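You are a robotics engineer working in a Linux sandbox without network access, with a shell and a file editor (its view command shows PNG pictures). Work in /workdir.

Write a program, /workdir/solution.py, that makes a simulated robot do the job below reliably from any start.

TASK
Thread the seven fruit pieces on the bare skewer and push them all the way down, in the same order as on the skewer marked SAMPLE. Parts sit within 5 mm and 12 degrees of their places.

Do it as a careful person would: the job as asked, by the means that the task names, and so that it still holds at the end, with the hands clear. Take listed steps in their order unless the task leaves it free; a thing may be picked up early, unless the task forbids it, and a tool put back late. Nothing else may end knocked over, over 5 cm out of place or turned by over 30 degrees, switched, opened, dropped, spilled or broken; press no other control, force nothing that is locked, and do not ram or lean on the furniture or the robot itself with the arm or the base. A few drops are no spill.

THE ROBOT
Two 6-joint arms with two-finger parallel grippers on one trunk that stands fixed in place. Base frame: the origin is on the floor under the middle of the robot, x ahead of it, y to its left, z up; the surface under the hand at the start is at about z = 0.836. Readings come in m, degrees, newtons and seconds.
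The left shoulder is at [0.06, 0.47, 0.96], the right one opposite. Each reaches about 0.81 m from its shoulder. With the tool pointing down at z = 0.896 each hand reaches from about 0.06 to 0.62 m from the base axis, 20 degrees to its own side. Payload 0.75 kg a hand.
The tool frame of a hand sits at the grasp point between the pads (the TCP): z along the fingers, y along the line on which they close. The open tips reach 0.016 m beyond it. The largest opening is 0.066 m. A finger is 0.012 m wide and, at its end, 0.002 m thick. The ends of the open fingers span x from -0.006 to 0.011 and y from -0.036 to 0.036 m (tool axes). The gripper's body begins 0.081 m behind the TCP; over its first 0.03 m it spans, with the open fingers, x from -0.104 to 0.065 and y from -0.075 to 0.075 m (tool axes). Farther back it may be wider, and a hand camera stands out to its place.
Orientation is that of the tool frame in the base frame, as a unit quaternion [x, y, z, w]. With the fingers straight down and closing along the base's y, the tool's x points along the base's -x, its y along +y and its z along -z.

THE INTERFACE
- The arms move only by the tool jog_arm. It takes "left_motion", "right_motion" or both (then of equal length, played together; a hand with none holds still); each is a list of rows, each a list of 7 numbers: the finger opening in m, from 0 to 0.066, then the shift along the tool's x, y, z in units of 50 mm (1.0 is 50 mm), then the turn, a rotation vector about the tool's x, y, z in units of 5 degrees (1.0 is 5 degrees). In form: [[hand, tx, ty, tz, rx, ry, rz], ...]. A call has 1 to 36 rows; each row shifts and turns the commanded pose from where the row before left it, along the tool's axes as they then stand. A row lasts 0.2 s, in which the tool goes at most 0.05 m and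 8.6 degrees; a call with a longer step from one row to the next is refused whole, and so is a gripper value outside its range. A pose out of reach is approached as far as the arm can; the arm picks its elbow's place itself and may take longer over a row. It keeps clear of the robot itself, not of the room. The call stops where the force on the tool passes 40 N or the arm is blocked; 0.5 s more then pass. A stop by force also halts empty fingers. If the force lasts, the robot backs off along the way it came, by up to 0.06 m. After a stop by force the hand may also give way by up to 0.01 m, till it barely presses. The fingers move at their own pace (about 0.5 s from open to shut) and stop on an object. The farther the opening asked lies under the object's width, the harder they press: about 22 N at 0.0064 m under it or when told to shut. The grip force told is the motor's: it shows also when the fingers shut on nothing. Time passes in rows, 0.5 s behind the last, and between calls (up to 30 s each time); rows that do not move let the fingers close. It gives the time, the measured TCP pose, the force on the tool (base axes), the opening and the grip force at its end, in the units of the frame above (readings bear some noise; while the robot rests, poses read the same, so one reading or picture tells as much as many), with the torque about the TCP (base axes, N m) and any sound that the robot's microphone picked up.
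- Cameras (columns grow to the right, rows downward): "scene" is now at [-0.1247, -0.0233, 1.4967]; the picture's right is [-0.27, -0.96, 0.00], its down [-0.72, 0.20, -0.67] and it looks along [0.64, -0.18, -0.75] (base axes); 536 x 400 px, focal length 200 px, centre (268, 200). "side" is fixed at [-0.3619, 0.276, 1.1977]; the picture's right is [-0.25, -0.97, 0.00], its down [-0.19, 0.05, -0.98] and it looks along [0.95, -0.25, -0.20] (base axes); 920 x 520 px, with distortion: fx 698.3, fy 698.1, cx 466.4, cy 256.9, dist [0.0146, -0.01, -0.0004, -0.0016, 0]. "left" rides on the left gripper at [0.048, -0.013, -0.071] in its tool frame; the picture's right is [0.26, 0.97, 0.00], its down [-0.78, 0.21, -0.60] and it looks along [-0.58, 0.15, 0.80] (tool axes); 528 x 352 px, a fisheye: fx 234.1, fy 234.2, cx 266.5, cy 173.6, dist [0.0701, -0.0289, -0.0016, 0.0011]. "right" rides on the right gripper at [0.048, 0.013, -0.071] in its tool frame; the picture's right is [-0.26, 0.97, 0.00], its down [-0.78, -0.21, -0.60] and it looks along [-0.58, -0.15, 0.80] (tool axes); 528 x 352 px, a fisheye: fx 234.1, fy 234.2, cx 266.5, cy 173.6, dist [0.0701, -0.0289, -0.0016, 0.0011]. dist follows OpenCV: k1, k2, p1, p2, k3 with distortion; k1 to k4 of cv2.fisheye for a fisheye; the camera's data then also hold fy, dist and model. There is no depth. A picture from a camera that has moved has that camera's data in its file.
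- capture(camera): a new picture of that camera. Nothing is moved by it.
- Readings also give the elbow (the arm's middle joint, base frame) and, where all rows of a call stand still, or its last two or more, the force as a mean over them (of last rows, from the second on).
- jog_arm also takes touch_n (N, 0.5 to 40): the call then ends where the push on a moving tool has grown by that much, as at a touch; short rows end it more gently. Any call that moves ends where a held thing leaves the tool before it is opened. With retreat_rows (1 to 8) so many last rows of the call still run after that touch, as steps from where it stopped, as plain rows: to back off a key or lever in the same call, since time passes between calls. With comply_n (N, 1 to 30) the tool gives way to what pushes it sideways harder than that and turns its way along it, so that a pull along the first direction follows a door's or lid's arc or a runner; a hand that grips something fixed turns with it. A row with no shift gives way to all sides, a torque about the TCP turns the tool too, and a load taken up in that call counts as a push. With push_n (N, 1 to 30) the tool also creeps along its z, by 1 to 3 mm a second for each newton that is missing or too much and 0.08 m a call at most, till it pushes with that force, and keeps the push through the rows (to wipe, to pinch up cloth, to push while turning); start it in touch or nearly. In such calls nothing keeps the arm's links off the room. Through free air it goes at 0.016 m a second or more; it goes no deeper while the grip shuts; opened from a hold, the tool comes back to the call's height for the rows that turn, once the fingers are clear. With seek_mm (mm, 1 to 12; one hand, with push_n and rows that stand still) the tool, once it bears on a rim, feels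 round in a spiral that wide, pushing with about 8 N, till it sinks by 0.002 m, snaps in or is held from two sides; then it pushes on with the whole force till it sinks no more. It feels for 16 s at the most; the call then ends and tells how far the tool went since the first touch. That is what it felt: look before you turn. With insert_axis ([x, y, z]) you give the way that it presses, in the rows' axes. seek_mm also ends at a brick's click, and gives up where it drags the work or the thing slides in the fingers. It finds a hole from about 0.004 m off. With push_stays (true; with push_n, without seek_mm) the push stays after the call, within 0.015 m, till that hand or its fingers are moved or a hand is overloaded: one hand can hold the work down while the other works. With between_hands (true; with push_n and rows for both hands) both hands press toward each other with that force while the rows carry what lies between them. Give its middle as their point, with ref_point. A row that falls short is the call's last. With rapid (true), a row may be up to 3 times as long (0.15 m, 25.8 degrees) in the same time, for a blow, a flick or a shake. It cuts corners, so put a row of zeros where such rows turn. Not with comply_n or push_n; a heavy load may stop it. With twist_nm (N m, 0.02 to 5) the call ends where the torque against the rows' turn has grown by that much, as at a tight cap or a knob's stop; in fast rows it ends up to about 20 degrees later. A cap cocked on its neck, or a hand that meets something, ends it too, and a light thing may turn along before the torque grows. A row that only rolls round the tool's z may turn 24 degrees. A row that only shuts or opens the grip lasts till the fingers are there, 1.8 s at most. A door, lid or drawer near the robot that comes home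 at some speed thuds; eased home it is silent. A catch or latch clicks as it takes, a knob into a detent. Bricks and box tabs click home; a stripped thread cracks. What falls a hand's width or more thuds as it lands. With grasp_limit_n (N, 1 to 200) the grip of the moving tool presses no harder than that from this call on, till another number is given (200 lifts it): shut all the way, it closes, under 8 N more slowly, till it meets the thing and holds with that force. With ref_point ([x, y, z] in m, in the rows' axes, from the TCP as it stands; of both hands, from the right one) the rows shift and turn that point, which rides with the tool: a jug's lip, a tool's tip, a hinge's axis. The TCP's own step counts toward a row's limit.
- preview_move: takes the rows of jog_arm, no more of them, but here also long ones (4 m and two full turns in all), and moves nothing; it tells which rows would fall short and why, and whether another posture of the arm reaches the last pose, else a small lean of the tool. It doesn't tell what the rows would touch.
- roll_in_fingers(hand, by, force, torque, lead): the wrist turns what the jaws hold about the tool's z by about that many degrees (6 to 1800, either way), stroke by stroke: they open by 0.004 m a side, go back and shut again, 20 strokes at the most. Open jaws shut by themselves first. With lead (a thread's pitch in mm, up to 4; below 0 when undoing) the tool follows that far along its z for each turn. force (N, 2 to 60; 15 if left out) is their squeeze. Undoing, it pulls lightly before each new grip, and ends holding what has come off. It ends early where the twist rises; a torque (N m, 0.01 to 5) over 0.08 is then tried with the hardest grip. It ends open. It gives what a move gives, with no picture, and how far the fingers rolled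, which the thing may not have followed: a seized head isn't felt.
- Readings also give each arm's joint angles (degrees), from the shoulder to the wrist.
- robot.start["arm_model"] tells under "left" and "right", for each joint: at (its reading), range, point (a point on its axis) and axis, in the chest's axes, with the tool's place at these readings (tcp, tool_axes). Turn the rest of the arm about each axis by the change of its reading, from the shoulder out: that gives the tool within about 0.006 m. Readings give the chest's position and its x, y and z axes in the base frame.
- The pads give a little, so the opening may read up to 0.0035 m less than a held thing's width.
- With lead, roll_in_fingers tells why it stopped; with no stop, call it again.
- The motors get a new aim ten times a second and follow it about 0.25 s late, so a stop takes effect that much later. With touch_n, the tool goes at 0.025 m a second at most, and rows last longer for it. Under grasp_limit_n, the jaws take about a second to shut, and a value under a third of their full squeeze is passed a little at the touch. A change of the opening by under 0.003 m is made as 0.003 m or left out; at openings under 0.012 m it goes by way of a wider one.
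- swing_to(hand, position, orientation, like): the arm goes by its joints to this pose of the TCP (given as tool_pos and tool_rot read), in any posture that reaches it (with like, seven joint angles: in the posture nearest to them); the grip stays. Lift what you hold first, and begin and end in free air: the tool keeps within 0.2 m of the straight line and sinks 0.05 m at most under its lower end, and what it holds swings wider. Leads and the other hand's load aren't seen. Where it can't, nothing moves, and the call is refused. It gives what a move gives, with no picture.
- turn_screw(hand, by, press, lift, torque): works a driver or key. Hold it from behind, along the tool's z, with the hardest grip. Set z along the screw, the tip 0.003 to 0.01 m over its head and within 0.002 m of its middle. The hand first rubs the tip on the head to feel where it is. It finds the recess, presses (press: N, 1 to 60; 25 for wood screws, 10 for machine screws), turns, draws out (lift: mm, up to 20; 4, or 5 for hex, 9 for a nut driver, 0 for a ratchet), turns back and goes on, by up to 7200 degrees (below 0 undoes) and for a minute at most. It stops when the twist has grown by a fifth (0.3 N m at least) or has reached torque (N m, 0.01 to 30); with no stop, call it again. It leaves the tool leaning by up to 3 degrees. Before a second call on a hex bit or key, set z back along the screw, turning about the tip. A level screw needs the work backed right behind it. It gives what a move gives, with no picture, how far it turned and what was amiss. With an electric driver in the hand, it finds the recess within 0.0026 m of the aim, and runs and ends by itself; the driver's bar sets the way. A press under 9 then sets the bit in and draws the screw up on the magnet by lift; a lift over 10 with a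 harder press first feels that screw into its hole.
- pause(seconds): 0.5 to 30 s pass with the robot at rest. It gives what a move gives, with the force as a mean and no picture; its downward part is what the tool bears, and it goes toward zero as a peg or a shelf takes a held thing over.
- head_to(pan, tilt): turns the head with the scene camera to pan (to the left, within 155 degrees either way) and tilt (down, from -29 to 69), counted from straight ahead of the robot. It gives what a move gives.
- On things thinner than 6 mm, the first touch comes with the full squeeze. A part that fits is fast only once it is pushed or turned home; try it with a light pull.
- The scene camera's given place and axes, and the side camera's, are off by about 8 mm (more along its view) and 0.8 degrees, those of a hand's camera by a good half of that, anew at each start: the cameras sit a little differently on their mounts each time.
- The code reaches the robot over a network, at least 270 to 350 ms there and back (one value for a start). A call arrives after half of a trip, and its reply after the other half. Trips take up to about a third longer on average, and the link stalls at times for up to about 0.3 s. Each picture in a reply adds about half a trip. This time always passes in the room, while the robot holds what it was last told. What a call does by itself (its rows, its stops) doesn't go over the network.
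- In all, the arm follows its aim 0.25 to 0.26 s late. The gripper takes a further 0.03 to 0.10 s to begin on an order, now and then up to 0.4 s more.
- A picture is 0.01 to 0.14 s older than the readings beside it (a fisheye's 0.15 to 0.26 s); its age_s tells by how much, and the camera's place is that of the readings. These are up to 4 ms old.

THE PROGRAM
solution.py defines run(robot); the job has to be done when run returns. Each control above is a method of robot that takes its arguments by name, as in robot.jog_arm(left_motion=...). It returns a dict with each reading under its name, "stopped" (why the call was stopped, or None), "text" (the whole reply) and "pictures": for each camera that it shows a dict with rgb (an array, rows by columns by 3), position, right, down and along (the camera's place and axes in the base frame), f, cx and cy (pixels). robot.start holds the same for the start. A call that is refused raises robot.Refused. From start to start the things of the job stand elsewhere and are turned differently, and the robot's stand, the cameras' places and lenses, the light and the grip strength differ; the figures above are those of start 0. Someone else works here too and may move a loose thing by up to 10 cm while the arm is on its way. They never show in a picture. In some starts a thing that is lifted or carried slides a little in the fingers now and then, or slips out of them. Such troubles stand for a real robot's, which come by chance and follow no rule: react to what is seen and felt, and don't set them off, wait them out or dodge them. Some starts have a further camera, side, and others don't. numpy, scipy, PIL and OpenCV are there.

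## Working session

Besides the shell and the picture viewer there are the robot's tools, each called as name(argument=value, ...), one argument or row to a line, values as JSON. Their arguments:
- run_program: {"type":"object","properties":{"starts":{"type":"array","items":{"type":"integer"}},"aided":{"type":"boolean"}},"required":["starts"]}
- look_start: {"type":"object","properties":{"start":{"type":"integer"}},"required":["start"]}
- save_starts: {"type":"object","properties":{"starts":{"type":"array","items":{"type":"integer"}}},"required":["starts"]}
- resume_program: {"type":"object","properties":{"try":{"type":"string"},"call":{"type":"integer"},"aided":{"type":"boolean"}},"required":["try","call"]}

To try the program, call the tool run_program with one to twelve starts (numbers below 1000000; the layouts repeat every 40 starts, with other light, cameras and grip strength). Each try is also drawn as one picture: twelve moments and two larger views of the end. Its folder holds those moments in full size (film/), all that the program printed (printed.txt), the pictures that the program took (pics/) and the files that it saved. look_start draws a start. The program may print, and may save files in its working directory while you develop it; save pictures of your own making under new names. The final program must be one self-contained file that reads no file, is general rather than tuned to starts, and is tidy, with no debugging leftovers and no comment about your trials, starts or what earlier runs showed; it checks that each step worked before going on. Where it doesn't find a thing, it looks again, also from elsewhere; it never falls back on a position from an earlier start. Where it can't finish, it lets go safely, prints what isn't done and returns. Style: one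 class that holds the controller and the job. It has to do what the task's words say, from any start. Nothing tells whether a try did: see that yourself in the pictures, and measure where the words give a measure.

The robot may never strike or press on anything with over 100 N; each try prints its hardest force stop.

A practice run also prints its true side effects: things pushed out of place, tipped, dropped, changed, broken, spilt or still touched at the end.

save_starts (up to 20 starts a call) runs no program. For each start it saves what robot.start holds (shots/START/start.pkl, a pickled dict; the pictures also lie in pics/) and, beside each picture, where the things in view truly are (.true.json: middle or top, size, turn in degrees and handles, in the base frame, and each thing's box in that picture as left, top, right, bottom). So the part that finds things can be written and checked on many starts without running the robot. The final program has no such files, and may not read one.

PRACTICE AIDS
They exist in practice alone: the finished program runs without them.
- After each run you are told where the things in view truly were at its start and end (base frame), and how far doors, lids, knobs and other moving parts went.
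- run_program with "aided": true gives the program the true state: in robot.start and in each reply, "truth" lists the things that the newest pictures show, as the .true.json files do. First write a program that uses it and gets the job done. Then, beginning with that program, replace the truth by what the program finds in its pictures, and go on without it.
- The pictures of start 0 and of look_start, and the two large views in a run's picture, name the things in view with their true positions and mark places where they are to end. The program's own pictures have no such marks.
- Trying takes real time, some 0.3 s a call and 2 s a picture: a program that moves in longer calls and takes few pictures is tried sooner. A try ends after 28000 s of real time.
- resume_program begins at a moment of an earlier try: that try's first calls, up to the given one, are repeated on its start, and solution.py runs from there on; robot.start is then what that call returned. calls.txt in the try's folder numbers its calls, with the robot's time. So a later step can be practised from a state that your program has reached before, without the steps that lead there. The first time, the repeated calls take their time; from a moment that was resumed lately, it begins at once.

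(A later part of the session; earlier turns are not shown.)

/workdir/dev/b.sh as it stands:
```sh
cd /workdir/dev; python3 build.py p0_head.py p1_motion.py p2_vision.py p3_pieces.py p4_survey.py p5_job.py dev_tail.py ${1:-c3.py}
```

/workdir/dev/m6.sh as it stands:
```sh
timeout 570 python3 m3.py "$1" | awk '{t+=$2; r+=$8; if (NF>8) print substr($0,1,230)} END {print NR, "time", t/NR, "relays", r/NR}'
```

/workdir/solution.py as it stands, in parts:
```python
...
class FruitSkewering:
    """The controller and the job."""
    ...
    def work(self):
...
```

```bash
cd /workdir/dev; cat p2_vision.py p3_pieces.py
```

```text
    # ------------------------------------------------------------------ pictures

    def look(self, hand):
        """A new picture of a hand's camera, with the pose from which it was taken."""
        picture = self.robot.capture(camera=hand)["pictures"][hand]
        view = Record(hand=hand, reading=self.joints(hand) - self.arm[hand].offset,
                      opening=self.state[hand + "_grip_width"], rgb=np.asarray(picture["rgb"], np.float32),
                      focal=np.array([picture["f"], picture["fy"]]), middle=np.array([picture["cx"], picture["cy"]]),
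                      dist=picture["dist"])
        return self.develop(view)

    def move_camera(self, hand, *how):
        """Takes the empty hand to where it has a target in view; `how` is as for `vantage`."""
        vantage = self.vantage(hand, *how)
        if np.isinf(vantage.cost):
            raise self.Setback(f"no clear view for the {hand} camera")
        self.travel(hand, vantage.tcp, vantage.axes, WIDE_OPEN)

    def glance(self, hand, *how):
        self.move_camera(hand, *how)
        return self.look(hand)

    def view_table(self, place, distance):
        """A picture of a place on the table, by the right hand unless the left gets a much better one."""
        how = place, self.random.normal(0, 0.25), 0.4, distance
        hand = min(HANDS, key=lambda name: self.vantage(name, *how, alone=True).cost + 2 * (name == "left"))
        self.park(OTHER[hand])
        return self.glance(hand, *how)

    def develop(self, view):
        """Places the camera, and turns the picture into lightness and two colour channels."""
        arm = self.arm[view.hand]
        view.tcp, view.tool = self.links(view.hand, view.reading + arm.offset)[2:]
        view.origin, view.axes = view.tcp + view.tool @ arm.eye, view.tool @ arm.eye_axes
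        red, green, blue = np.log(cv2.GaussianBlur(view.rgb, (0, 0), 0.7) + 8).transpose(2, 0, 1)
        view.shades = np.dstack([(red + green + blue) / 3, red - green, (red + green) / 2 - blue])
        view.shades -= arm.tint.astype(np.float32)
        rows, columns = np.indices(red.shape)
        free = (np.hypot(columns - view.middle[0], rows - view.middle[1]) < 256).astype(np.uint8)
        for side in (1, -1):
            corners = (np.vstack([FINGER_EDGE, FINGER_BACK]) + [0, view.opening / 2, 0]) * [1, side, 1]
            rim = np.linspace(corners, np.roll(corners, -1, 0), 6, axis=1).reshape(-1, 3)
            cv2.fillPoly(free, [self.project(view, view.tcp + rim @ view.tool.T).round().astype(np.int32)], 0)
        view.free = cv2.erode(free, np.ones((5, 5), np.uint8)).astype(np.float32)
        return view

    @staticmethod
    def lens(view, points):
        """Pixels of points that are given in the camera's axes."""
        aside = np.hypot(points[..., 0], points[..., 1]) + 1e-9
        angle = np.arctan2(aside, points[..., 2])
        bent = angle * np.polyval([*view.dist[::-1], 1], np.minimum(angle ** 2, 2))
        return points[..., :2] * (bent / aside)[..., None] * view.focal + view.middle

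    def project(self, view, points):
        return self.lens(view, (points - view.origin) @ view.axes)

    @staticmethod
    def pick(image, pixels):
        """The image's values at any array of pixels; zero outside it."""
        flat = pixels.reshape(-1, 2).astype(np.float32)
        padded = np.vstack([flat, np.zeros((1024 - len(flat) % 1024, 2), np.float32)])
        values = cv2.remap(image, padded.reshape(-1, 1024, 2), None, cv2.INTER_LINEAR)
        return values.reshape(len(padded), -1)[:len(flat)].reshape(pixels.shape[:-1] + image.shape[2:])

    def search(self, score, start, spread, rounds=12, count=120):
        """The numbers that score best, by drawing ever closer round the best ones so far."""
        best, centre, cover = np.array(start, float), np.array(start, float), np.diag(np.square(spread))
        for _ in range(rounds):
            trials = centre + self.random.standard_normal((count, len(centre))) @ np.linalg.cholesky(cover).T
            trials[0] = best
            scores = score(trials)
            elite = trials[np.argsort(-scores)[:count // 7]]
            cover = 0.3 * cover + 0.7 * (elite - centre).T @ (elite - centre) / len(elite)
            best, centre = elite[0], elite.mean(0)
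        return best, scores.max()

    def calibrate(self, views):
        """Finds where a camera sits on its hand from the fingers, which are dark in all its views."""
        view = views[0]
        arm = self.arm[view.hand]
        brightest = np.max([v.rgb.mean(2) for v in views], 0)
        shares = [np.linspace(0.1, 0.9, count)[:, None] for count in (10, 6, 14)]
        edge = np.vstack([FINGER_EDGE[i] + s * (FINGER_EDGE[i + 1] - FINGER_EDGE[i]) for i, s in enumerate(shares)])
        edge = (edge + [0, view.opening / 2, 0]) * np.array([[1, 1, 1], [1, -1, 1]])[:, None]
        pixels = self.lens(view, (edge - arm.eye) @ arm.eye_axes)
        along = self.unit(np.concatenate([np.gradient(part, axis=1) for part in np.split(pixels, [10, 16], 1)], 1))
        outward = along[..., ::-1] * np.array([[-1, 1], [1, -1]])[:, None]
        found = np.zeros(6)
        for blur, ceiling, shift, turn in ((5, 120, 0.005, 1e-4), (2, 150, 0.001, 0.004), (0.8, 255, 0.0004, 0.003)):
            image = cv2.GaussianBlur(np.minimum(brightest, ceiling), (0, 0), blur)

            def contrast(trials):
                axes = arm.eye_axes @ Rotation.from_rotvec(trials[:, 3:]).as_matrix()
                at = self.lens(view, (edge - arm.eye - trials[:, None, None, :3]) @ axes[:, None])
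                step = self.pick(image, at + 1.2 * blur * outward) - self.pick(image, at - 1.2 * blur * outward)
                return step.mean((1, 2)) - 0.1 * np.square(trials / ([0.005] * 3 + [0.006] * 3)).sum(1)

            found, quality = self.search(contrast, found, [shift] * 3 + [turn] * 3, 16, 200)
        if quality < 25:
            raise self.Setback(f"the {view.hand} camera does not make out its fingers")
        arm.eye, arm.eye_axes = arm.eye + found[:3], arm.eye_axes @ Rotation.from_rotvec(found[3:]).as_matrix()
        pale = np.vstack([v.shades[(v.rgb.max(2) < 247) & (v.shades[..., 0] > 5) & (v.free > 0), 1:] for v in views])
        counts, edges, _ = np.histogram2d(*pale.T, bins=np.linspace(-0.2, 0.2, 41))
        likely = np.exp(-0.5 * np.square((edges[1:] - 0.005) / 0.07))
        white = np.unravel_index((gaussian_filter(counts, 1.0) * np.outer(likely, likely)).argmax(), counts.shape)
        arm.tint = np.r_[0, edges[list(white)] + 0.005]
        return [self.develop(view) for view in views]

    # ------------------------------------------------------------------ finding fruit

    @staticmethod
    def likeness(shades, kind, darkest=4.2):
        """How much each pixel has the colour of a fruit, from 0 to 1; a banana is lighter than `darkest`."""
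        colour = FRUITS[kind].colour
        strength = np.linalg.norm(colour)
        along = shades[..., 1:] @ (colour / strength ** 2)
        across = shades[..., 1:] @ (colour[::-1] * [1, -1] / strength)
        like = np.exp(-0.5 * (across / (0.04 + 0.14 * strength * np.abs(along))) ** 2)
        like *= np.clip((along - 0.25) / 0.5, 0, 1) * np.clip(shades[..., 0] - 2.9, 0, 1)
        if kind == "banana":
            like *= np.clip(2.6 - along, 0, 1) * np.clip((shades[..., 0] - darkest) / (4.7 - darkest), 0, 1)
        return like.astype(np.float32)

    def identify(self, view, centre, spread=0.007):
        """The kind of fruit whose colour a place has, going by its most colourful pixels."""
        pixels = self.project(view, centre + spread * self.random.uniform(-1, 1, (150, 3)))
        shades = self.pick(view.shades, pixels)[self.pick(view.free, pixels) > 0.9]
        shades = shades[shades[:, 0] > 3.9]
        if len(shades) < 30:
            return None
        light, red, yellow = np.median(shades[np.argsort(np.hypot(*shades[:, 1:].T))[len(shades) // 2:]], 0)
        if red > 0.15 + 0.3 * yellow:
            return "watermelon"
        if red < -0.04 - 0.1 * yellow and yellow > 0.08:
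            return "honeydew"
        return "pineapple" if yellow > np.interp(light, [4.8, 5.45], [0.62, 0.33]) else "banana"

    def corners(self, kind, centres, axes):
        """The corners of pieces (upper ring, lower ring), then the two mouths of the hole."""
        ring = FRUITS[kind].outline
        local = np.c_[np.vstack([ring, ring, np.zeros((2, 2))]),
                      np.r_[[1] * len(ring), [-1] * len(ring), 1, -1] * HALF_HEIGHT]
        return centres[..., None, :] + local @ np.swapaxes(axes, -1, -2)

    def match(self, view, layers, kind, centres, axes, reach):
        """How well poses of a piece explain a picture: by its outline, its edges and its hole."""
        ring = FRUITS[kind].outline
        count, i = len(ring), np.arange(len(ring))
        following = (i + 1) % count
        pixels = self.project(view, self.corners(kind, centres, axes))
        eye = np.einsum("pi,pij->pj", view.origin - centres, axes)
        normals = (ring[following] - ring)[:, ::-1] * [1, -1]
        normals = self.unit(normals)
        facing = np.c_[eye[:, :2] @ normals.T - (normals * ring).sum(1), eye[:, 2:] * [1, -1] - HALF_HEIGHT]
        facing *= 0.02 * view.focal[0] / np.square(eye).sum(1, keepdims=True)
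        on_left = facing[:, np.r_[[count] * count, [count + 1] * count, (i - 1) % count]]
        on_right = facing[:, np.r_[i, i, i]]
        rim = (on_left > 0).astype(int) - (on_right > 0)
        inner = np.clip(np.minimum(on_left, on_right) / (2.5 * reach) - 0.3, 0, 1)
        inner *= np.arange(3 * count) < (2 * count if count > 4 else 3 * count)
        pose, edge = np.nonzero((rim != 0) | (inner > 0))
        rim = rim[pose, edge]
        start = pixels[pose, np.r_[i, count + following, count + i][edge]]
        run = pixels[pose, np.r_[following, count + i, i][edge]] - start
        length = np.linalg.norm(run, axis=1)
        outward = (reach * run[:, ::-1] * [-1, 1] * (np.where(rim, rim, 1) / (length + 1e-6))[:, None])[:, None]
        shares = np.linspace(0.12, 0.88, 6) if count < 8 else np.array([0.17, 0.5, 0.83])
        spots = start[:, None] + shares[:, None] * run[:, None]
        inside, outside = self.pick(layers, np.stack([spots - outward, spots + outward])).transpose(0, 3, 1, 2)
        contrast = np.sqrt(np.einsum("c...,c->...", np.square(inside[:3] - outside[:3]), [1, 4, 1.5]))
        contrast /= contrast + 0.25
        worth = np.where(rim[:, None], contrast * (0.3 + 0.7 * inside[3]) + 0.5 * (inside[3] - outside[3]),
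                         0.6 * (contrast - 0.15) * np.minimum(inside[3], outside[3]) * inner[pose, edge, None])
        free = np.minimum(inside[4], outside[4])
        worth = (free * worth + (1 - free) * 0.3 * np.abs(rim)[:, None]).mean(1)
        outline = np.bincount(pose, worth * length) / np.bincount(pose, np.abs(rim) * length)

        upper = eye[:, 2:] > 0
        mouth = np.where(upper, pixels[:, -2], pixels[:, -1])
        rims = np.where(upper[..., None], pixels[:, :count], pixels[:, count:-2])[:, ::max(1, count // 8)]
        around = mouth[:, None] + 0.5 * ((rims + np.roll(rims, 1, 1)) / 2 - mouth[:, None])
        around, mouth = self.pick(layers, around), self.pick(layers, mouth)
        depth = np.maximum(np.sort(around[..., 0], 1)[:, :2].mean(1) - mouth[:, 0], 0) * mouth[:, 4]
        return outline + 0.3 * depth / (depth + 0.5)

    def layers(self, view, like, blur):
        layers = np.dstack([view.shades, like, view.free])
        return cv2.GaussianBlur(layers, (0, 0), blur) if blur > 0.3 else layers

    def learn_colour(self, view, kind, centre, axes):
        """Likeness by the colours inside and around a piece's outline in this very picture."""
        inside = np.zeros(view.free.shape, np.uint8)
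        hull = cv2.convexHull(self.project(view, self.corners(kind, centre, axes)).round().astype(np.int32))
        cv2.fillConvexPoly(inside, hull, 1)
        outside = cv2.dilate(inside, np.ones((29, 29), np.uint8)) - cv2.dilate(inside, np.ones((9, 9), np.uint8))
        cells = np.clip((view.shades - [2.5, -0.6, -0.3]) / [0.14, 0.045, 0.08], 0, [23, 47, 31]).astype(int)
        cells = np.ravel_multi_index(tuple(cells.transpose(2, 0, 1)), (24, 48, 32))
        shares = []
        for region in (cv2.erode(inside, np.ones((3, 3), np.uint8)), outside):
            counts = np.bincount(cells[region * view.free > 0], minlength=24 * 48 * 32)
            shares.append(gaussian_filter(counts.reshape(24, 48, 32) / (counts.sum() + 1), 1.0).ravel())
        return ((shares[0] + 2e-5) / (shares[0] + shares[1] + 3e-5)).astype(np.float32)[cells]

    def refine(self, view, layers, kind, centre, axes, reach, size, doubt, rounds):
        """Improves a pose. `doubt(centres, axes)` is what speaks against poses beforehand."""
        ahead = self.unit(centre - view.origin)
        across = self.unit(np.cross(ahead, view.axes[:, 1]))
        basis = np.array([across, np.cross(ahead, across), ahead])

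        def poses(trials):
            return centre + trials[..., :3] @ basis, Rotation.from_rotvec(trials[..., 3:]).as_matrix() @ axes

        def score(trials):
            tried = poses(trials)
            return self.match(view, layers, kind, *tried, reach) - doubt(*tried)

        found, quality = self.search(score, np.zeros(6), size * np.array([1, 1, 2.5, 70, 70, 70]), rounds)
        centre, axes = poses(found)
        return Record(kind=kind, centre=centre, axes=axes, quality=quality)

    def fit(self, view, kind, like, centres, axes, doubt, seeds):
        """The pose of a piece that explains a picture best, starting from many rough ones."""
        pixel = np.linalg.norm(centres.mean(0) - view.origin) / view.focal[0]
        reach = max(1.3, 0.0018 / pixel)
        coarse, fine = self.layers(view, like, 0.6 * reach), self.layers(view, like, 0)
        scores = self.match(view, coarse, kind, centres, axes, reach) - doubt(centres, axes)
        fits = []
        for _ in range(seeds):
            best = scores.argmax()
            fits.append(self.refine(view, coarse, kind, centres[best], axes[best], reach, 0.002, doubt, 7))
            alike = np.abs(np.einsum("pij,ij->pj", axes, axes[best]))[:, [0, 2]].min(1) > 0.85
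            scores[alike & (np.linalg.norm(centres - centres[best], axis=1) < 0.008)] = -9
        fits = sorted(fits, key=lambda found: -found.quality)[:1 + seeds // 2]
        fits = [self.refine(view, fine, kind, f.centre, f.axes, 1.3, 0.0009, doubt, 9) for f in fits]
        best = max(fits, key=lambda found: found.quality)
        like = 0.15 * like + 0.85 * self.learn_colour(view, kind, best.centre, best.axes)
        return self.refine(view, self.layers(view, like, 0), kind, best.centre, best.axes, 1.1, 0.0005, doubt, 14)

    def lying_axes(self, count):
        """Random ways for a piece to lie: mostly flat, but also tilted or on its side."""
        draw = self.random
        tilt = np.radians(draw.choice([0, 0, 0, 0, 12, 22, 35, 55, 75, 90], count) + draw.normal(0, 3, count))
        return (self.spin(2, draw.uniform(0, 2 * np.pi, count)) @ self.spin(0, tilt)
                @ self.spin(2, draw.uniform(0, 2 * np.pi, count)))

    @staticmethod
    def lying_doubt(height, leeway):
        def doubt(centres, axes):
            tilt = np.arccos(np.minimum(np.abs(axes[:, 2, 2]), 1))
            return 0.012 * np.square((centres[:, 2] - height) / leeway) + 0.05 * tilt ** 2 / (tilt ** 2 + 0.04)
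        return doubt

    def fit_near(self, view, kind, centre, axes, shift, turn):
        """Fits a piece whose pose is known to within `shift` and `turn`, unless the picture clearly says no."""
        def doubt(centres, tried):
            angles = np.maximum(3 - np.einsum("pij,ij->p", tried, axes), 0)
            off = np.square((centres - centre) / shift).sum(1) + angles / turn ** 2
            return 0.012 * np.minimum(off, 12 + off / 12)

        changes = self.random.normal(0, 1, (3000, 6)) * self.random.choice([0.6, 2.2], (3000, 1))
        turns = Rotation.from_rotvec(turn * changes[:, 3:]).as_matrix()
        like = np.maximum(self.likeness(view.shades, kind, 3.2), 0.9 * self.learn_colour(view, kind, centre, axes))
        return self.fit(view, kind, like, centre + shift * changes[:, :3], turns @ axes, doubt, 5)

    def fit_lying(self, view, kind, centre, spread, leeway):
        """Fits a piece that lies about there, turned any way; `leeway` is for its height."""
        centres = centre + self.random.normal(0, 1, (8000, 3)) * [spread, spread, 0.003]
        return self.fit(view, kind, self.likeness(view.shades, kind, 3.2), centres, self.lying_axes(8000),
                        self.lying_doubt(centre[2], leeway), 14)

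    def hole_depth(self, view, mouths, axes, shade):
        """How much darker each place is than an even face round it that is within `shade` of white."""
        ring = 0.58 * np.c_[ROUND, 0 * ROUND[:, 0]][::2] @ axes.T
        ring = self.pick(view.shades[..., 0], self.project(view, mouths[:, None] + ring))
        darkest = self.pick(cv2.erode(view.shades[..., 0], np.ones((2, 2))), self.project(view, mouths))
        white = np.percentile(view.shades[view.free > 0, 0], 97)
        return (ring.min(1) > white - shade) * (ring.min(1) - darkest - 0.5 * np.ptp(ring, axis=1))

    def genuine(self, view, piece):
        """Whether a fit has its kind's colour; a banana, being so plain, also has to show its hole."""
        if self.identify(view, piece.centre) != piece.kind:
            return False
        hole = piece.axes[:, 2]
        mouth = piece.centre + HALF_HEIGHT * hole * np.sign(hole @ (view.origin - piece.centre))
        mouths = mouth + self.random.normal(0, 0.0012, (30, 3))
        return piece.kind != "banana" or self.hole_depth(view, mouths, piece.axes, 0.4).max() > 0.04

    def spot_pieces(self, view, kind):
        """All that might be a piece of this kind on the table, in one picture."""
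        grid = np.mgrid[0.22:self.far_x + 0.03:0.0015, -0.55:0.5:0.0015, LYING_Z:1].reshape(3, -1).T
        grid = grid[np.linalg.norm(grid - view.origin, axis=1) < 1.9 * (view.origin[2] - LYING_Z) + 0.03]
        grid = grid[self.pick(cv2.erode(view.free, np.ones((9, 9))), self.project(view, grid)) > 0.9]
        like = self.likeness(view.shades, kind)
        if kind == "banana":
            grid = grid[self.hole_depth(view, grid + HALF_HEIGHT * UP, np.eye(3), 0.5) > 0.05]
            grid = np.repeat(grid, 6, 0) + self.random.normal(0, [0.0025, 0.0025, 0], (6 * len(grid), 3))
        else:
            grid = grid[self.pick(cv2.GaussianBlur(like, (0, 0), 3), self.project(view, grid)) > 0.25]
        for post in self.posts(skip=self.pieces):
            away = grid - view.origin
            along = np.clip(away[:, :2] @ (post[:2] - view.origin[:2]) / np.square(away[:, :2]).sum(1), 0, 1)
            away = view.origin + along[:, None] * away - post[:3]
            grid = grid[np.hypot(np.hypot(away[:, 0], away[:, 1]), np.maximum(away[:, 2], 0)) > post[3] * (post[3] > 0.01)]
        if len(grid) == 0:
            return []
        centres = grid[self.random.integers(len(grid), size=min(5 * len(grid), 24000))]
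        axes, doubt = self.lying_axes(len(centres)), self.lying_doubt(LYING_Z, 0.006)
        layers = self.layers(view, like, 0.8)
        scores = np.concatenate([self.match(view, layers, kind, centres[i:i + 4000], axes[i:i + 4000], 1.5)
                                 for i in range(0, len(centres), 4000)]) - doubt(centres, axes)
        found = []
        while len(found) < 5 and scores.max() > 0.1:
            seed = centres[scores.argmax()]
            apart = np.linalg.norm(centres - seed, axis=1)
            if self.identify(view, seed) == kind:
                near = np.argsort(np.where(apart < 0.01, -scores, 9))[:min(60, (apart < 0.01).sum())]
                found.append(self.fit(view, kind, like, centres[near], axes[near], doubt, 2))
            scores[apart < 0.024] = -9
        return [piece for piece in found if self.genuine(view, piece)]

    # ------------------------------------------------------------------ finding the skewers

    def spot_domes(self, view):
        """The pineapple halves in a picture: large, deep yellow and round."""
        rind = np.clip((view.shades[..., 2] - 0.5) / 0.3, 0, 1) * (np.abs(view.shades[..., 1] - 0.1) < 0.35)
        layers = cv2.GaussianBlur(np.dstack([rind, view.free]).astype(np.float32), (0, 0), 1.5)
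        turn = np.linspace(0, 2 * np.pi, 28, endpoint=False)[:, None]

        def score(places):
            feet = np.c_[places, np.zeros(len(places))][:, None]
            ahead = self.unit(feet + DOME_Z * UP - view.origin)
            across = self.unit(np.cross(ahead, UP))
            outward = np.cos(turn) * across + np.sin(turn) * np.cross(across, ahead) - 0.2 * ahead
            level = np.hypot(outward[..., :1], outward[..., 1:2])
            radius, height = DOME_PROFILE[(level * DOME_PROFILE[:, 0] + outward[..., 2:] * DOME_PROFILE[:, 1]).argmax(-1)].T
            rim = feet + np.dstack([outward[..., :2] / level * radius.T[..., None], height.T])
            core, inside, outside = [self.pick(layers, self.project(view, rim + s * outward)) for s in (-0.03, -0.004, 0.005)]
            seen = inside[..., 1] * outside[..., 1]
            edge = (seen * (inside[..., 0] - outside[..., 0])).sum(1) / np.maximum(seen.sum(1), 20)
            return edge * (core[..., 0] * core[..., 1]).sum(1) / (core[..., 1].sum(1) + 1)

        places = np.mgrid[0.25:0.68:0.006, -0.6:0.3:0.006].reshape(2, -1).T
        scores, found = score(places), []
        while len(found) < 3 and scores.max() > 0.25:
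            xy, quality = self.search(score, places[scores.argmax()], [0.003, 0.003], 5, 60)
            found.append(Record(kind="dome", centre=np.r_[xy, DOME_Z], quality=quality))
            scores[np.linalg.norm(places - xy, axis=1) < 0.1] = 0
        return found

    def find_shaft(self, view, low, reach):
        """The plane through the camera and the skewer's bare part above `low`: its normal, and how sure."""
        foot = self.skewer.centre * [1, 1, 0]
        across = self.unit(np.cross(UP, foot - view.origin))
        heights = np.linspace(low, TIP_Z - 0.012, 60)
        seen = self.pick(view.free, self.project(view, foot + np.outer(heights, UP))) > 0.9
        if seen.sum() < 8:
            return across, 0.0
        heights = np.linspace(heights[seen].min(), heights[seen].max(), 45)
        layers = np.dstack([view.shades, view.free])
        bar = np.array([-0.0031, -0.001, 0.001, 0.0031])

        def score(trials):
            sides = trials[:, :1] + trials[:, 1:] * (heights - heights.mean())
            spots = foot + (sides[..., None] + bar)[..., None] * across + np.outer(heights, UP)[:, None]
            values = self.pick(layers, self.project(view, spots))
            steps = np.sqrt(np.square(values[:, :, [1, 2], :3] - values[:, :, [0, 3], :3]) @ [1, 6, 2])
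            steps = np.sqrt((steps / (steps + 0.2)).prod(-1))
            wood = np.exp(-0.5 * np.square((values[:, :, 1:3, 1:3].mean(2) - WOOD) / [0.09, 0.22]).sum(-1))
            free = values[..., 3].min(-1)
            return (free * steps * (0.2 + 0.8 * wood)).sum(1) / np.maximum(free.sum(1), 30) - 8 * trials[:, 1] ** 2

        trials = np.mgrid[-reach:reach:0.0005, -0.04:0.041:0.01].reshape(2, -1).T
        (side, tilt), quality = self.search(score, trials[score(trials).argmax()], [0.0004, 0.008], 6, 60)
        normal = self.unit(np.cross(UP + tilt * across, foot + side * across + heights.mean() * UP - view.origin))
        return normal, quality

    @staticmethod
    def whiteness(view):
        plain = np.exp(-0.5 * np.square(view.shades[..., 1:] / [0.05, 0.09]).sum(2))
        return (plain * np.clip((view.shades[..., 0] - 4.5) / 0.4, 0, 1)).astype(np.float32)

    def spot_board(self, views):
        """The white board's middle and turn, from all these pictures together."""
        side = np.linspace(-0.8, 0.8, 9)
        rim = np.vstack([np.c_[side * 0 + end, side][:, ::order] for end in (1, -1) for order in (1, -1)])
        rim = np.c_[rim * BOARD_SIZE / 2, np.zeros(len(rim))]
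        layers = [cv2.GaussianBlur(np.dstack([self.whiteness(view), view.free]), (0, 0), 2) for view in views]

        def score(trials):
            centres = np.c_[trials[:, :2], np.full(len(trials), BOARD_Z)][:, None]
            ring, total, count = rim @ self.spin(2, -trials[:, 2]), 0, 20
            for view, image in zip(views, layers):
                core, inside, outside = [self.pick(image, self.project(view, centres + s * ring)) for s in (0.5, 0.9, 1.1)]
                seen = inside[..., 1] * outside[..., 1]
                total += (seen * (inside[..., 0] - outside[..., 0] + 0.5 * core[..., 0])).sum(1)
                count += seen.sum(1)
            return total / count

        trials = np.mgrid[0.33:0.62:0.01, -0.15:0.3:0.01, 0:1].reshape(3, -1).T
        found, quality = self.search(score, trials[score(trials).argmax()], [0.006, 0.006, 0.1], 8, 70)
        return Record(centre=np.r_[found[:2], BOARD_Z], axes=self.spin(2, found[2]), quality=quality)
```

```bash
cd /workdir/dev; cat p4_survey.py dev_tail.py c3.py; cat L.py H.py
```

```text
    # ------------------------------------------------------------------ the survey

    def note_sightings(self, view, things):
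        """Keeps the directions in which things were seen, in tool axes."""
        for thing in things:
            weight = thing.quality - LEAST_QUALITY[thing.kind]
            if weight > 0.02:
                self.sightings.append(Record(hand=view.hand, reading=view.reading, kind=thing.kind, centre=thing.centre,
                                             ray=self.unit(thing.centre - view.origin) @ view.tool, weight=weight))

    def sight_lines(self, offsets):
        """Where the sightings start and which way they run, given the errors of the joint readings."""
        eyes, rays = np.zeros((2, len(self.sightings), 3))
        for hand, offset in offsets.items():
            own = [i for i, seen in enumerate(self.sightings) if seen.hand == hand]
            tcp, tool = self.links(hand, np.reshape([self.sightings[i].reading for i in own], (-1, 6)) + offset)[2:]
            eyes[own] = tcp + tool @ self.arm[hand].eye
            rays[own] = np.einsum("pij,pj->pi", tool, np.reshape([self.sightings[i].ray for i in own], (-1, 3)))
        return eyes, rays

    def triangulate(self, offsets, partners):
        """For each sighting: where it meets its partners, by how much it misses, and how high that is."""
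        eyes, rays = self.sight_lines(offsets)
        heights = np.array([DOME_Z if seen.kind == "dome" else LYING_Z for seen in self.sightings])
        blur = SIGHTING_ERROR * (heights - eyes[:, 2]) / rays[:, 2]
        across = (np.eye(3) - rays[:, :, None] * rays[:, None]) / blur[:, None, None]
        normal = across @ across
        matrix = np.tensordot(partners, normal, 1) + np.outer(UP, UP) / HEIGHT_ERROR ** 2
        pull = np.tensordot(partners, normal @ eyes[..., None], 1) + np.outer(heights, UP)[..., None] / HEIGHT_ERROR ** 2
        centres = np.linalg.solve(matrix, pull)[..., 0]
        return centres, np.einsum("pij,pj->pi", across, centres - eyes), (centres[:, 2] - heights) / HEIGHT_ERROR

    def align_arms(self):
        """Finds the errors of the joint readings, so that all sightings of a thing agree."""
        kinds = np.array([seen.kind for seen in self.sightings])
        trust = np.minimum([3 * seen.weight for seen in self.sightings], 1) * np.where(kinds == "dome", 0.3, 1)
        found = np.concatenate([self.arm[hand].offset for hand in HANDS])
        prior = np.tile(READING_ERRORS, 2) ** -2.0

        def split(values):
            return dict(zip(HANDS, values.reshape(2, 6)))

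        def misses(values):
            _, aside, high = self.triangulate(split(values), partners)
            return (np.c_[aside, high / np.sqrt(partners.sum(1))] * np.sqrt(np.diag(partners))[:, None]).ravel()

        for tolerance in np.geomspace(0.03 if self.margin else 0.008, 0.006, 14):
            eyes, rays = self.sight_lines(split(found))
            partners = np.eye(len(kinds))
            for _ in range(2):
                centres = self.triangulate(split(found), partners)[0]
                apart = np.linalg.norm(np.cross(centres[:, None] - eyes, rays), axis=-1)
                partners = (kinds[:, None] == kinds) * trust / (1 + (apart / tolerance) ** 4)
            miss = misses(found)
            slope = np.array([misses(found + step) - miss for step in 1e-4 * np.eye(12)]) / 1e-4
            found = found - np.linalg.solve(slope @ slope.T + np.diag(prior), slope @ miss + prior * found)
        for hand, offset in split(found).items():
            self.arm[hand].goal = self.arm[hand].goal + offset - self.arm[hand].offset
            self.arm[hand].offset = offset
        for seen, centre in zip(self.sightings, self.triangulate(split(found), partners)[0]):
            seen.centre = centre

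    def gather(self, sightings, kind, radius):
        """The things of a kind that these sightings agree on, the surest first."""
        left, things = [seen for seen in sightings if seen.kind == kind], []
        while left:
            centres, weights = np.array([seen.centre for seen in left]), np.array([seen.weight for seen in left])
            apart = np.linalg.norm(centres[:, None] - centres, axis=-1)
            best = ((apart < radius) @ weights).argmax()
            share = (apart[best] < radius) * weights
            things.append(Record(kind=kind, centre=share @ centres / share.sum(), quality=share.sum(), tries=0))
            left = [seen for seen, gap in zip(left, apart[best]) if gap > 2 * radius]
        return things

    def read_stack(self, view, dome):
        """The kinds on a skewer from the bottom up, if this view shows them all clearly from the side."""
        toward = view.origin - np.r_[dome.centre[:2], DOME_TOP_Z + 0.07]
        if not toward[2] < 0.75 * np.hypot(*toward[:2]) < 0.22:
            return None
        front = np.r_[dome.centre[:2], DOME_TOP_Z] + 0.013 * self.unit(toward * [1, 1, 0])
        heights = (np.arange(-3, 8 * COUNT + 3) + 0.5) * THICKNESS / 8
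        kinds = [self.identify(view, front + height * UP, np.array([0.005, 0.005, 0.001])) for height in heights]
        shown = np.array([[kind == name for name in FRUITS] for kind in kinds])
        votes = max((shown[first:first + 8 * COUNT].reshape(COUNT, 8, -1).sum(1) for first in range(7)),
                    key=lambda counts: counts.max(1).sum())
        stack = [list(FRUITS)[kind] for kind in votes.argmax(1)]
        return stack if votes.max(1).min() >= 5 and len(set(stack)) > 2 else None

    def track_domes(self, view):
        """Follows the pineapple halves, in case one was moved; tells whether one was."""
        moved = False
        for seen in self.spot_domes(view):
            dome = min(self.skewer, self.sample, key=lambda known: np.linalg.norm(known.centre - seen.centre))
            if seen.quality > 0.5 and 0.012 < np.linalg.norm(dome.centre - seen.centre) < 0.115:
                dome.centre, moved = seen.centre, True
        return moved

    def place_domes(self):
        domes = self.gather(self.sightings, "dome", 0.02 + self.margin)
        others = [dome for dome in domes if np.linalg.norm(dome.centre - domes[0].centre) > 0.11]
        if not others:
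            raise self.Setback("the two skewers were not found")
        self.sample, self.skewer = sorted([domes[0], others[0]], key=lambda dome: dome.centre[1])
        self.sample.filled_to = self.skewer.filled_to = DOME_TOP_Z + COUNT * THICKNESS

    def tour(self, hand):
        """Pictures of the table round the board, and of the skewers from the side."""
        self.park(OTHER[hand])
        stops = [(self.board.centre + [x, y, 0], *how) for x, y, *how in TABLE_VIEWS[hand]]
        for dome in [self.skewer, self.sample][:1 if hand == "left" else 2]:
            stops.append((dome.centre + 0.08 * UP, 0.0, 0.8, 0.22, 0.1))
        return [self.glance(hand, target, heading + self.random.normal(0, 0.05), *how) for target, heading, *how in stops]

    def survey(self):
        """Finds the skewers, the board, the pieces and their order, and with them the arms' errors."""
        self.park("left")
        views, self.sightings = [], []
        for place in HIGH_VIEWS + self.random.normal(0, 0.004, np.shape(HIGH_VIEWS)):
            self.travel("right", np.r_[place[:2], 1.135], self.tool_axes(*place[2:]), WIDE_OPEN)
            views.append(self.look("right"))
        self.calibrate(views)
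        for view in views:
            self.note_sightings(view, self.spot_domes(view))
        self.place_domes()
        self.board = self.spot_board(views)
        self.far_x = self.board.centre[0] + 0.16
        views += self.tour("right")
        views += self.calibrate(self.tour("left"))
        self.sightings = []
        for view in views:
            self.note_sightings(view, self.spot_domes(view))
            for kind in FRUITS:
                self.note_sightings(view, self.spot_pieces(view, kind))
        self.align_arms()
        self.margin = 0.0
        self.place_domes()
        self.board = self.spot_board([self.develop(view) for view in views])
        self.far_x = self.board.centre[0] + 0.16
        self.read_order(views)
        self.list_pieces()

    def view_stack(self, dome):
        """Reads a skewer in a new picture from the side."""
        self.park("left")
        view = self.glance("right", dome.centre + 0.09 * UP, self.random.normal(0, 0.35), 0.85, 0.19, 0.3)
        self.track_domes(view)
        return self.read_stack(view, dome)

    def read_order(self, views):
        """Takes the skewer that two views read alike for the sample, and the other for the bare one."""
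        domes = [self.sample, self.skewer]
        for view in views:
            self.track_domes(view)
        readings = [[self.read_stack(view, dome) for view in views] for dome in domes]
        for turn in (0, 0, 0, 1, 1, 0, 0, 1, 0, 1):
            stack = self.view_stack(domes[turn])
            if stack and stack in readings[turn]:
                self.sample, self.skewer, self.order = domes[turn], domes[1 - turn], stack
                self.skewer.filled_to = DOME_TOP_Z
                return
            readings[turn].append(stack)
        raise self.Setback("the sample could not be read")

    def list_pieces(self):
        """Lists the pieces, the surest first. An overexposed pineapple wedge can pass for a banana."""
        def sureness(piece):
            remote = np.linalg.norm(piece.centre - self.board.centre) / 0.3
            return piece.quality * (0.35 if piece.kind == "banana" else 1) / (1 + remote ** 6)

        self.pieces = []
        found = [piece for kind in FRUITS for piece in self.gather(self.sightings, kind, 0.012)]
        for piece in sorted(found, key=sureness, reverse=True):
            if self.is_new(piece) and sum(other.kind == piece.kind for other in self.pieces) < self.order.count(piece.kind):
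                self.pieces.append(piece)

    def is_new(self, piece):
        """Whether a find is no known thing, nor at a place that has twice proved to hold no such piece."""
        def near(things, radius):
            return sum(np.linalg.norm(piece.centre - thing.centre) < radius for thing in things)

        decoys = [decoy for decoy in self.decoys if decoy.kind == piece.kind]
        return near(self.pieces, 0.022) + near([self.skewer, self.sample], 0.066) == 0 and near(decoys, 0.022) < 2

    def note_pieces(self, view, kind):
        for piece in sorted(self.spot_pieces(view, kind), key=lambda found: -found.quality):
            if piece.quality > LEAST_QUALITY[kind] + 0.1 and self.is_new(piece):
                self.pieces.append(Record(kind=kind, centre=piece.centre, tries=0))

    def forget(self, piece):
        self.pieces = [other for other in self.pieces if other is not piece]

    def plan_search(self, place):
        """Lists the places to look at for a lost piece, from where it was last."""
        grid = self.board.centre + np.mgrid[-0.13:0.12:0.12, -0.45:0.3:0.12, 0:1].reshape(3, -1).T
        grid += self.random.normal(0, [0.015, 0.015, 0], grid.shape)
        self.unsearched = [np.r_[place[:2], BOARD_Z], *grid[np.argsort(np.linalg.norm(grid - place, axis=1))]]

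    def search_table(self, kind):
        """Looks at the next place on the table for a piece of this kind."""
        if not self.unsearched:
            self.decoys = []
            self.plan_search(self.board.centre)
        view = self.view_table(self.unsearched.pop(0), 0.22)
        self.track_domes(view)
        self.note_pieces(view, kind)


class Tap:
    """Development only: records all replies."""
    def __init__(self, robot):
        self._r, self.start, self.Refused, self.log, self.n, self.job = robot, robot.start, robot.Refused, [], 0, None
        self.log.append(dict(n=0, call='start', r={k: v for k, v in robot.start.items() if k != 'pictures'}, cams={c: {a: b for a, b in p.items() if a != 'rgb'} for c, p in robot.start.get('pictures', {}).items()}))
        self.last = robot.start
    def __getattr__(self, name):
        def call(**k):
            import sys
            f = sys._getframe(1); stack = []
            while f and len(stack) < 6:
                stack.append(f.f_code.co_name); f = f.f_back
            self.n += 1
            r = getattr(self._r, name)(**k)
            e = dict(n=self.n, call=name, args=k, stack=stack, r={a: b for a, b in r.items() if a != 'pictures'})
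            if 'pictures' in r and r['pictures']:
                e['cams'] = {c: {a: b for a, b in p.items() if a != 'rgb'} for c, p in r['pictures'].items()}
                e['state'] = {a: b for a, b in self.last.items() if a not in ('pictures', 'text', 'truth', 'arm_model')}
            if 'clock' in r: self.last = r
            if self.job:
                e['arm'] = {h: dict(goal=a.goal, way=a.way, aim=a.aim, offset=a.offset.copy(), holds=__import__('copy').deepcopy(a.holds), eye=a.eye, eye_axes=a.eye_axes, tint=a.tint, in_step=a.in_step) for h, a in self.job.arm.items()}
            self.log.append(e)
            return r
        return call
    def note(self, tag, **k):
        import copy
        self.log.append(dict(n=self.n, call='note', tag=tag, **copy.deepcopy(k)))
    def truth(self, name=''):
        for e in self.log[::-1]:
            if e.get('r', {}).get('truth'):
                return [t for t in e['r']['truth'] if name in t['name']]
    def save(self):
        import pickle
        pickle.dump(self.log, open('log.pkl', 'wb'))


RESUME = None
MAX_SETBACKS = 10


def run(robot):
    import traceback, copy, pickle, time
    tap = Tap(robot); count = [0]
    class Logged(FruitSkewering):
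        def fit(s, view, kind, *a):
            f = super().fit(view, kind, *a)
            import sys
            who = sys._getframe(1).f_code.co_name
            if who != 'spot_pieces': tap.note('fit', shot=view.n, who=sys._getframe(2).f_code.co_name, by=sys._getframe(3).f_code.co_name, hand=view.hand, fit=f, tcp=view.tcp, tool=view.tool, origin=view.origin)
            return f
        def look(s, hand):
            v = super().look(hand); v.n = tap.n; return v
        def find_shaft(s, view, *a):
            r = super().find_shaft(view, *a); tap.note('shaft', shot=view.n, hand=view.hand, normal=r[0], quality=r[1], args=a, skewer=s.skewer); return r
        def aim_error(s, planes, fits):
            r = FruitSkewering.aim_error(planes, fits); tap.note('aim', shift=r); return r
        def plan_grasp(s, piece, former=None):
            r = super().plan_grasp(piece, former); tap.note('grasp', grasp=r, piece=piece); return r
        def step(s):
            tap.note('step', job={k: v for k, v in vars(s).items() if k not in ('robot', 'sightings', 'state')}, cpu=time.process_time())
            super().step()
        def attempt(s, action, *a):
            import io, contextlib
            out = io.StringIO()
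            try:
                with contextlib.redirect_stdout(out): ok = super().attempt(action, *a)
                if out.getvalue(): print(tap.n, out.getvalue().replace('Setback: ', '')[:70].strip())
                if not ok: tap.note('setback', why=out.getvalue()[9:70].strip()); count[0] += 1
                if count[0] >= MAX_SETBACKS or tap.n > 1300: raise SystemExit
                return ok
            finally: tap.save()
    try:
        if RESUME:
            L = pickle.load(open(f'/workdir/runs/{RESUME[0]}/log.pkl', 'rb'))
            tap.start = dict(robot.start, arm_model=L[0]['r']['arm_model']); tap.log[0]['r']['arm_model'] = L[0]['r']['arm_model']
        J = Logged(tap); tap.job = J
        if RESUME:
            vars(J).update([e for e in L if e.get('tag') == 'step' and e['n'] == RESUME[1]][0]['job']); tap.n = RESUME[1]; J.rise_from_start = lambda: None
        J.work()
    except SystemExit: pass
    except Exception: traceback.print_exc()
    finally: tap.save()
"""timeline of a logged run"""
from H import *
def tl(r,a=0,b=99999,moves=False):
    J=job(r); T=None; deg=np.degrees
    def i(v): return '['+' '.join(f'{x:.1f}' for x in np.asarray(v)*1000)+']'
    line=''
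    for e in log(r):
        if e.get('r',{}).get('truth'): T=e['r']['truth']
        if not a<=e['n']<=b: continue
        t=e.get('tag')
        if e['call']=='note':
            if t=='step': print(line); j=e['job']; line=f"--{e['n']} n{j['threaded']} "
            elif t=='setback': line+=' !!'+e['why']
            elif t=='grasp': g=e['grasp']; line+=f" G{g.hand[0]}{deg(np.arccos(-g.axes[2,2])):.0f}/{deg(np.arctan2(-g.axes[0,1],g.axes[1,1])):.0f}"
            elif t=='fit':
                f=e['fit']; loc=(f.centre-e['tcp'])@e['tool']; line+=f" |{e['shot']}{e['hand'][0]} q{f.quality:.2f} t{deg(np.arccos(abs(f.axes[2,2]))):.0f}"+(i(loc-G['HOLD_POINT']) if np.linalg.norm(loc)<.03 else '')+(f" z{f.centre[2]*1000:.0f}" if e['who']=='see_held_piece' else '')
            elif t=='shaft': line+=f" s{e['quality']:.2f}"
            elif t=='aim': line+=' A'+i(e['shift'][:2])
        elif e['call']=='jog_arm':
            if e['r']['stopped']: line+=f" STOP@{e['n']}"
            if 'set_fingers' in e['stack']: h='left' if 'left_motion' in e['args'] else 'right'; line+=f" w{e['r'][h+'_grip_width']*1000:.0f}"
            elif 'land' in e['stack']: line+='.'
    print(line)
if __name__=='__main__': tl(sys.argv[1],*map(int,sys.argv[2:]))
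import os; os.environ['OMP_NUM_THREADS']=os.environ['OPENBLAS_NUM_THREADS']='1'
"""dev harness: the job class with recorded pictures"""
from D import *
import types,time
cv2.setNumThreads(1)
from scipy.spatial.transform import Rotation as Rot
G={}
def load(parts=('p0_head.py','p1_motion.py','p2_vision.py','p3_pieces.py','p4_survey.py','p5_job.py')):
    exec(compile(''.join(open('/workdir/dev/'+p).read() for p in parts),'parts','exec'),G); return G
load()
class Fake:
    def __init__(s,start): s.start=start
    def capture(s,camera): return {'pictures':{camera:s.p}}
def job(run):
    st=log(run)[0]['r']; J=G['FruitSkewering'](Fake(st)); J.run_id=run
    for a in J.arm.values(): a.goal=np.zeros(6)
    return J
def view(J,s):
    J.robot.p=pic(s); J.state=s['state']; v=J.look(s['cam']); v.shot=s; return v
_cal=pickle.load(open('/workdir/dev/cal.pkl','rb')) if glob.glob('/workdir/dev/cal.pkl') else {}
def cjob(run):
    J=job(run)
    for c in ('left','right'):
        if (run,c) not in _cal:
            S=[s for s in shots(run,cam=c) if s['state'][c+'_grip_width']>0.065][:7]
            if not S: continue
            V=[view(J,s) for s in S]; e0=J.arm[c].eye.copy(); ok=J.calibrate(V); _cal[run,c]=(J.arm[c].eye,J.arm[c].eye_axes,J.arm[c].tint)
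            pickle.dump(_cal,open('/workdir/dev/cal.pkl','wb'))
        J.arm[c].eye,J.arm[c].eye_axes,J.arm[c].tint=_cal[run,c]
    return J
KIND={'waterm':'watermelon','honey':'honeydew','wedge':'pineapple','banana':'banana'}
def tpieces(T): return [dict(t,kind=v) for t in T for k,v in KIND.items() if k in t['name']]
def draw(J,v,f,size=150,col=(0,0,255),like=None):
    uv=J.project(v,J.corners(f.kind,f.centre,f.axes)); c=uv.mean(0); r=max(np.ptp(uv,axis=0).max()*.75,16); k=size/2/r
    M=np.array([[k,0,size/2-k*c[0]],[0,k,size/2-k*c[1]]]); im=cv2.warpAffine(v.rgb,M,(size,size),flags=cv2.INTER_CUBIC).clip(0,255).astype('u1')
    q=((uv*k+M[:,2])*16).round().astype(np.int32); n=(len(q)-2)//2
    cv2.polylines(im,[cv2.convexHull(q),q[:n]],True,col,1,cv2.LINE_AA,4); cv2.circle(im,tuple(q[-2]),24,col,-1,cv2.LINE_AA,4)
    return im

R_=types.SimpleNamespace
def truth0(r): return log(r)[0]['r']['truth']
def tr(r,n): return np.array([t for t in truth0(r) if n in t['name']][0]['centre'])
def pmap(f,L):
    import multiprocessing as mp
    with mp.Pool(2) as p: return p.map(f,L,1)
np.set_printoptions(precision=3,suppress=True,linewidth=200)
def ojob(r):
    J=cjob(r); o=pickle.load(open('/workdir/dev/off.pkl','rb'))[r]
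    J.arm['left'].offset,J.arm['right'].offset=o; return J
def patch(J,v,c,half,size,img=None):
    uv=J.project(v,np.array(c)); r=half/np.linalg.norm(c-v.origin)*234; k=size/2/r; M=np.array([[-k,0,size/2+k*uv[0]],[0,-k,size/2+k*uv[1]]])
    return cv2.warpAffine(v.rgb if img is None else img,M,(size,size),flags=cv2.INTER_CUBIC).clip(0,255).astype('u1'),M
def jview(r,n):
    """job and view as they were at call n of a logged run"""
    s=[s for s in shots(r) if s['n']==n][0]; J=job(r)
    st=[e for e in log(r) if e.get('tag')=='step' and e['n']<n][-1]['job']; vars(J).update(__import__('copy').deepcopy(st))
    for h,a in s['arm'].items(): vars(J.arm[h]).update(a)
    return J,view(J,s)
def notes(r,tag): return [e for e in log(r) if e['call']=='note' and e['tag']==tag]
def sheet(items,cols=4,half=.045,size=260,out='/workdir/v.png'):
    ims=[];lab=[]
    for r,n in items:
        J,v=jview(r,n); F=[e['fit'] for e in notes(r,'fit') if e['shot']==n]; f=F[-1]
        im,M=patch(J,v,f.centre,half,size); uv=J.project(v,J.corners(f.kind,f.centre,f.axes)); q=((uv@M[:,:2].T+M[:,2])*16).round().astype(np.int32); k=(len(q)-2)//2
        cv2.polylines(im,[cv2.convexHull(q),q[:k] if f.axes[:,2]@(v.origin-f.centre)>0 else q[k:-2]],True,(0,0,255),1,cv2.LINE_AA,4)
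        ims.append(im); lab.append(f'{r}:{n}{v.hand[0]} q{f.quality:.2f}')
    mont(ims,cols,out,1,lab)
```

```bash
cd /workdir/dev; sh m6.sh "range(40)"
```

```text
7 18s c235 p118 d0.21 s0.97 relays 2 1x Setback: no clear way for the right arm.
29 19s c257 p126 d0.20 s1.00 relays 4 1x Setback: no clear way for the right arm.
40 time 14.625 relays 2.15
```

```bash
cd /workdir/dev; cat > p6_run.py <<'E'


def run(robot):
    FruitSkewering(robot).work()
E
sh b.sh; python3 -c "import ast;ast.parse(open('/workdir/solution.py').read())"; wc -l /workdir/solution.py; ls /workdir/runs | tail -30 | tr '\n' ' '; df -h /workdir | tail -1
```

```text
1558 /workdir/solution.py
017_start18 017_start19 017_start22 017_start25 017_start29 017_start32 017_start38 017_start5 017_start7 018_start18 018_start19 018_start25 018_start29 018_start32 018_start38 018_start5 018_start7 019_start0 019_start20 020_start0 020_start20 020_start7 021_start18 021_start19 021_start20 021_start25 021_start32 021_start38 021_start5 021_start7 /dev/vda        252G  2.6G   79G   4% /
```

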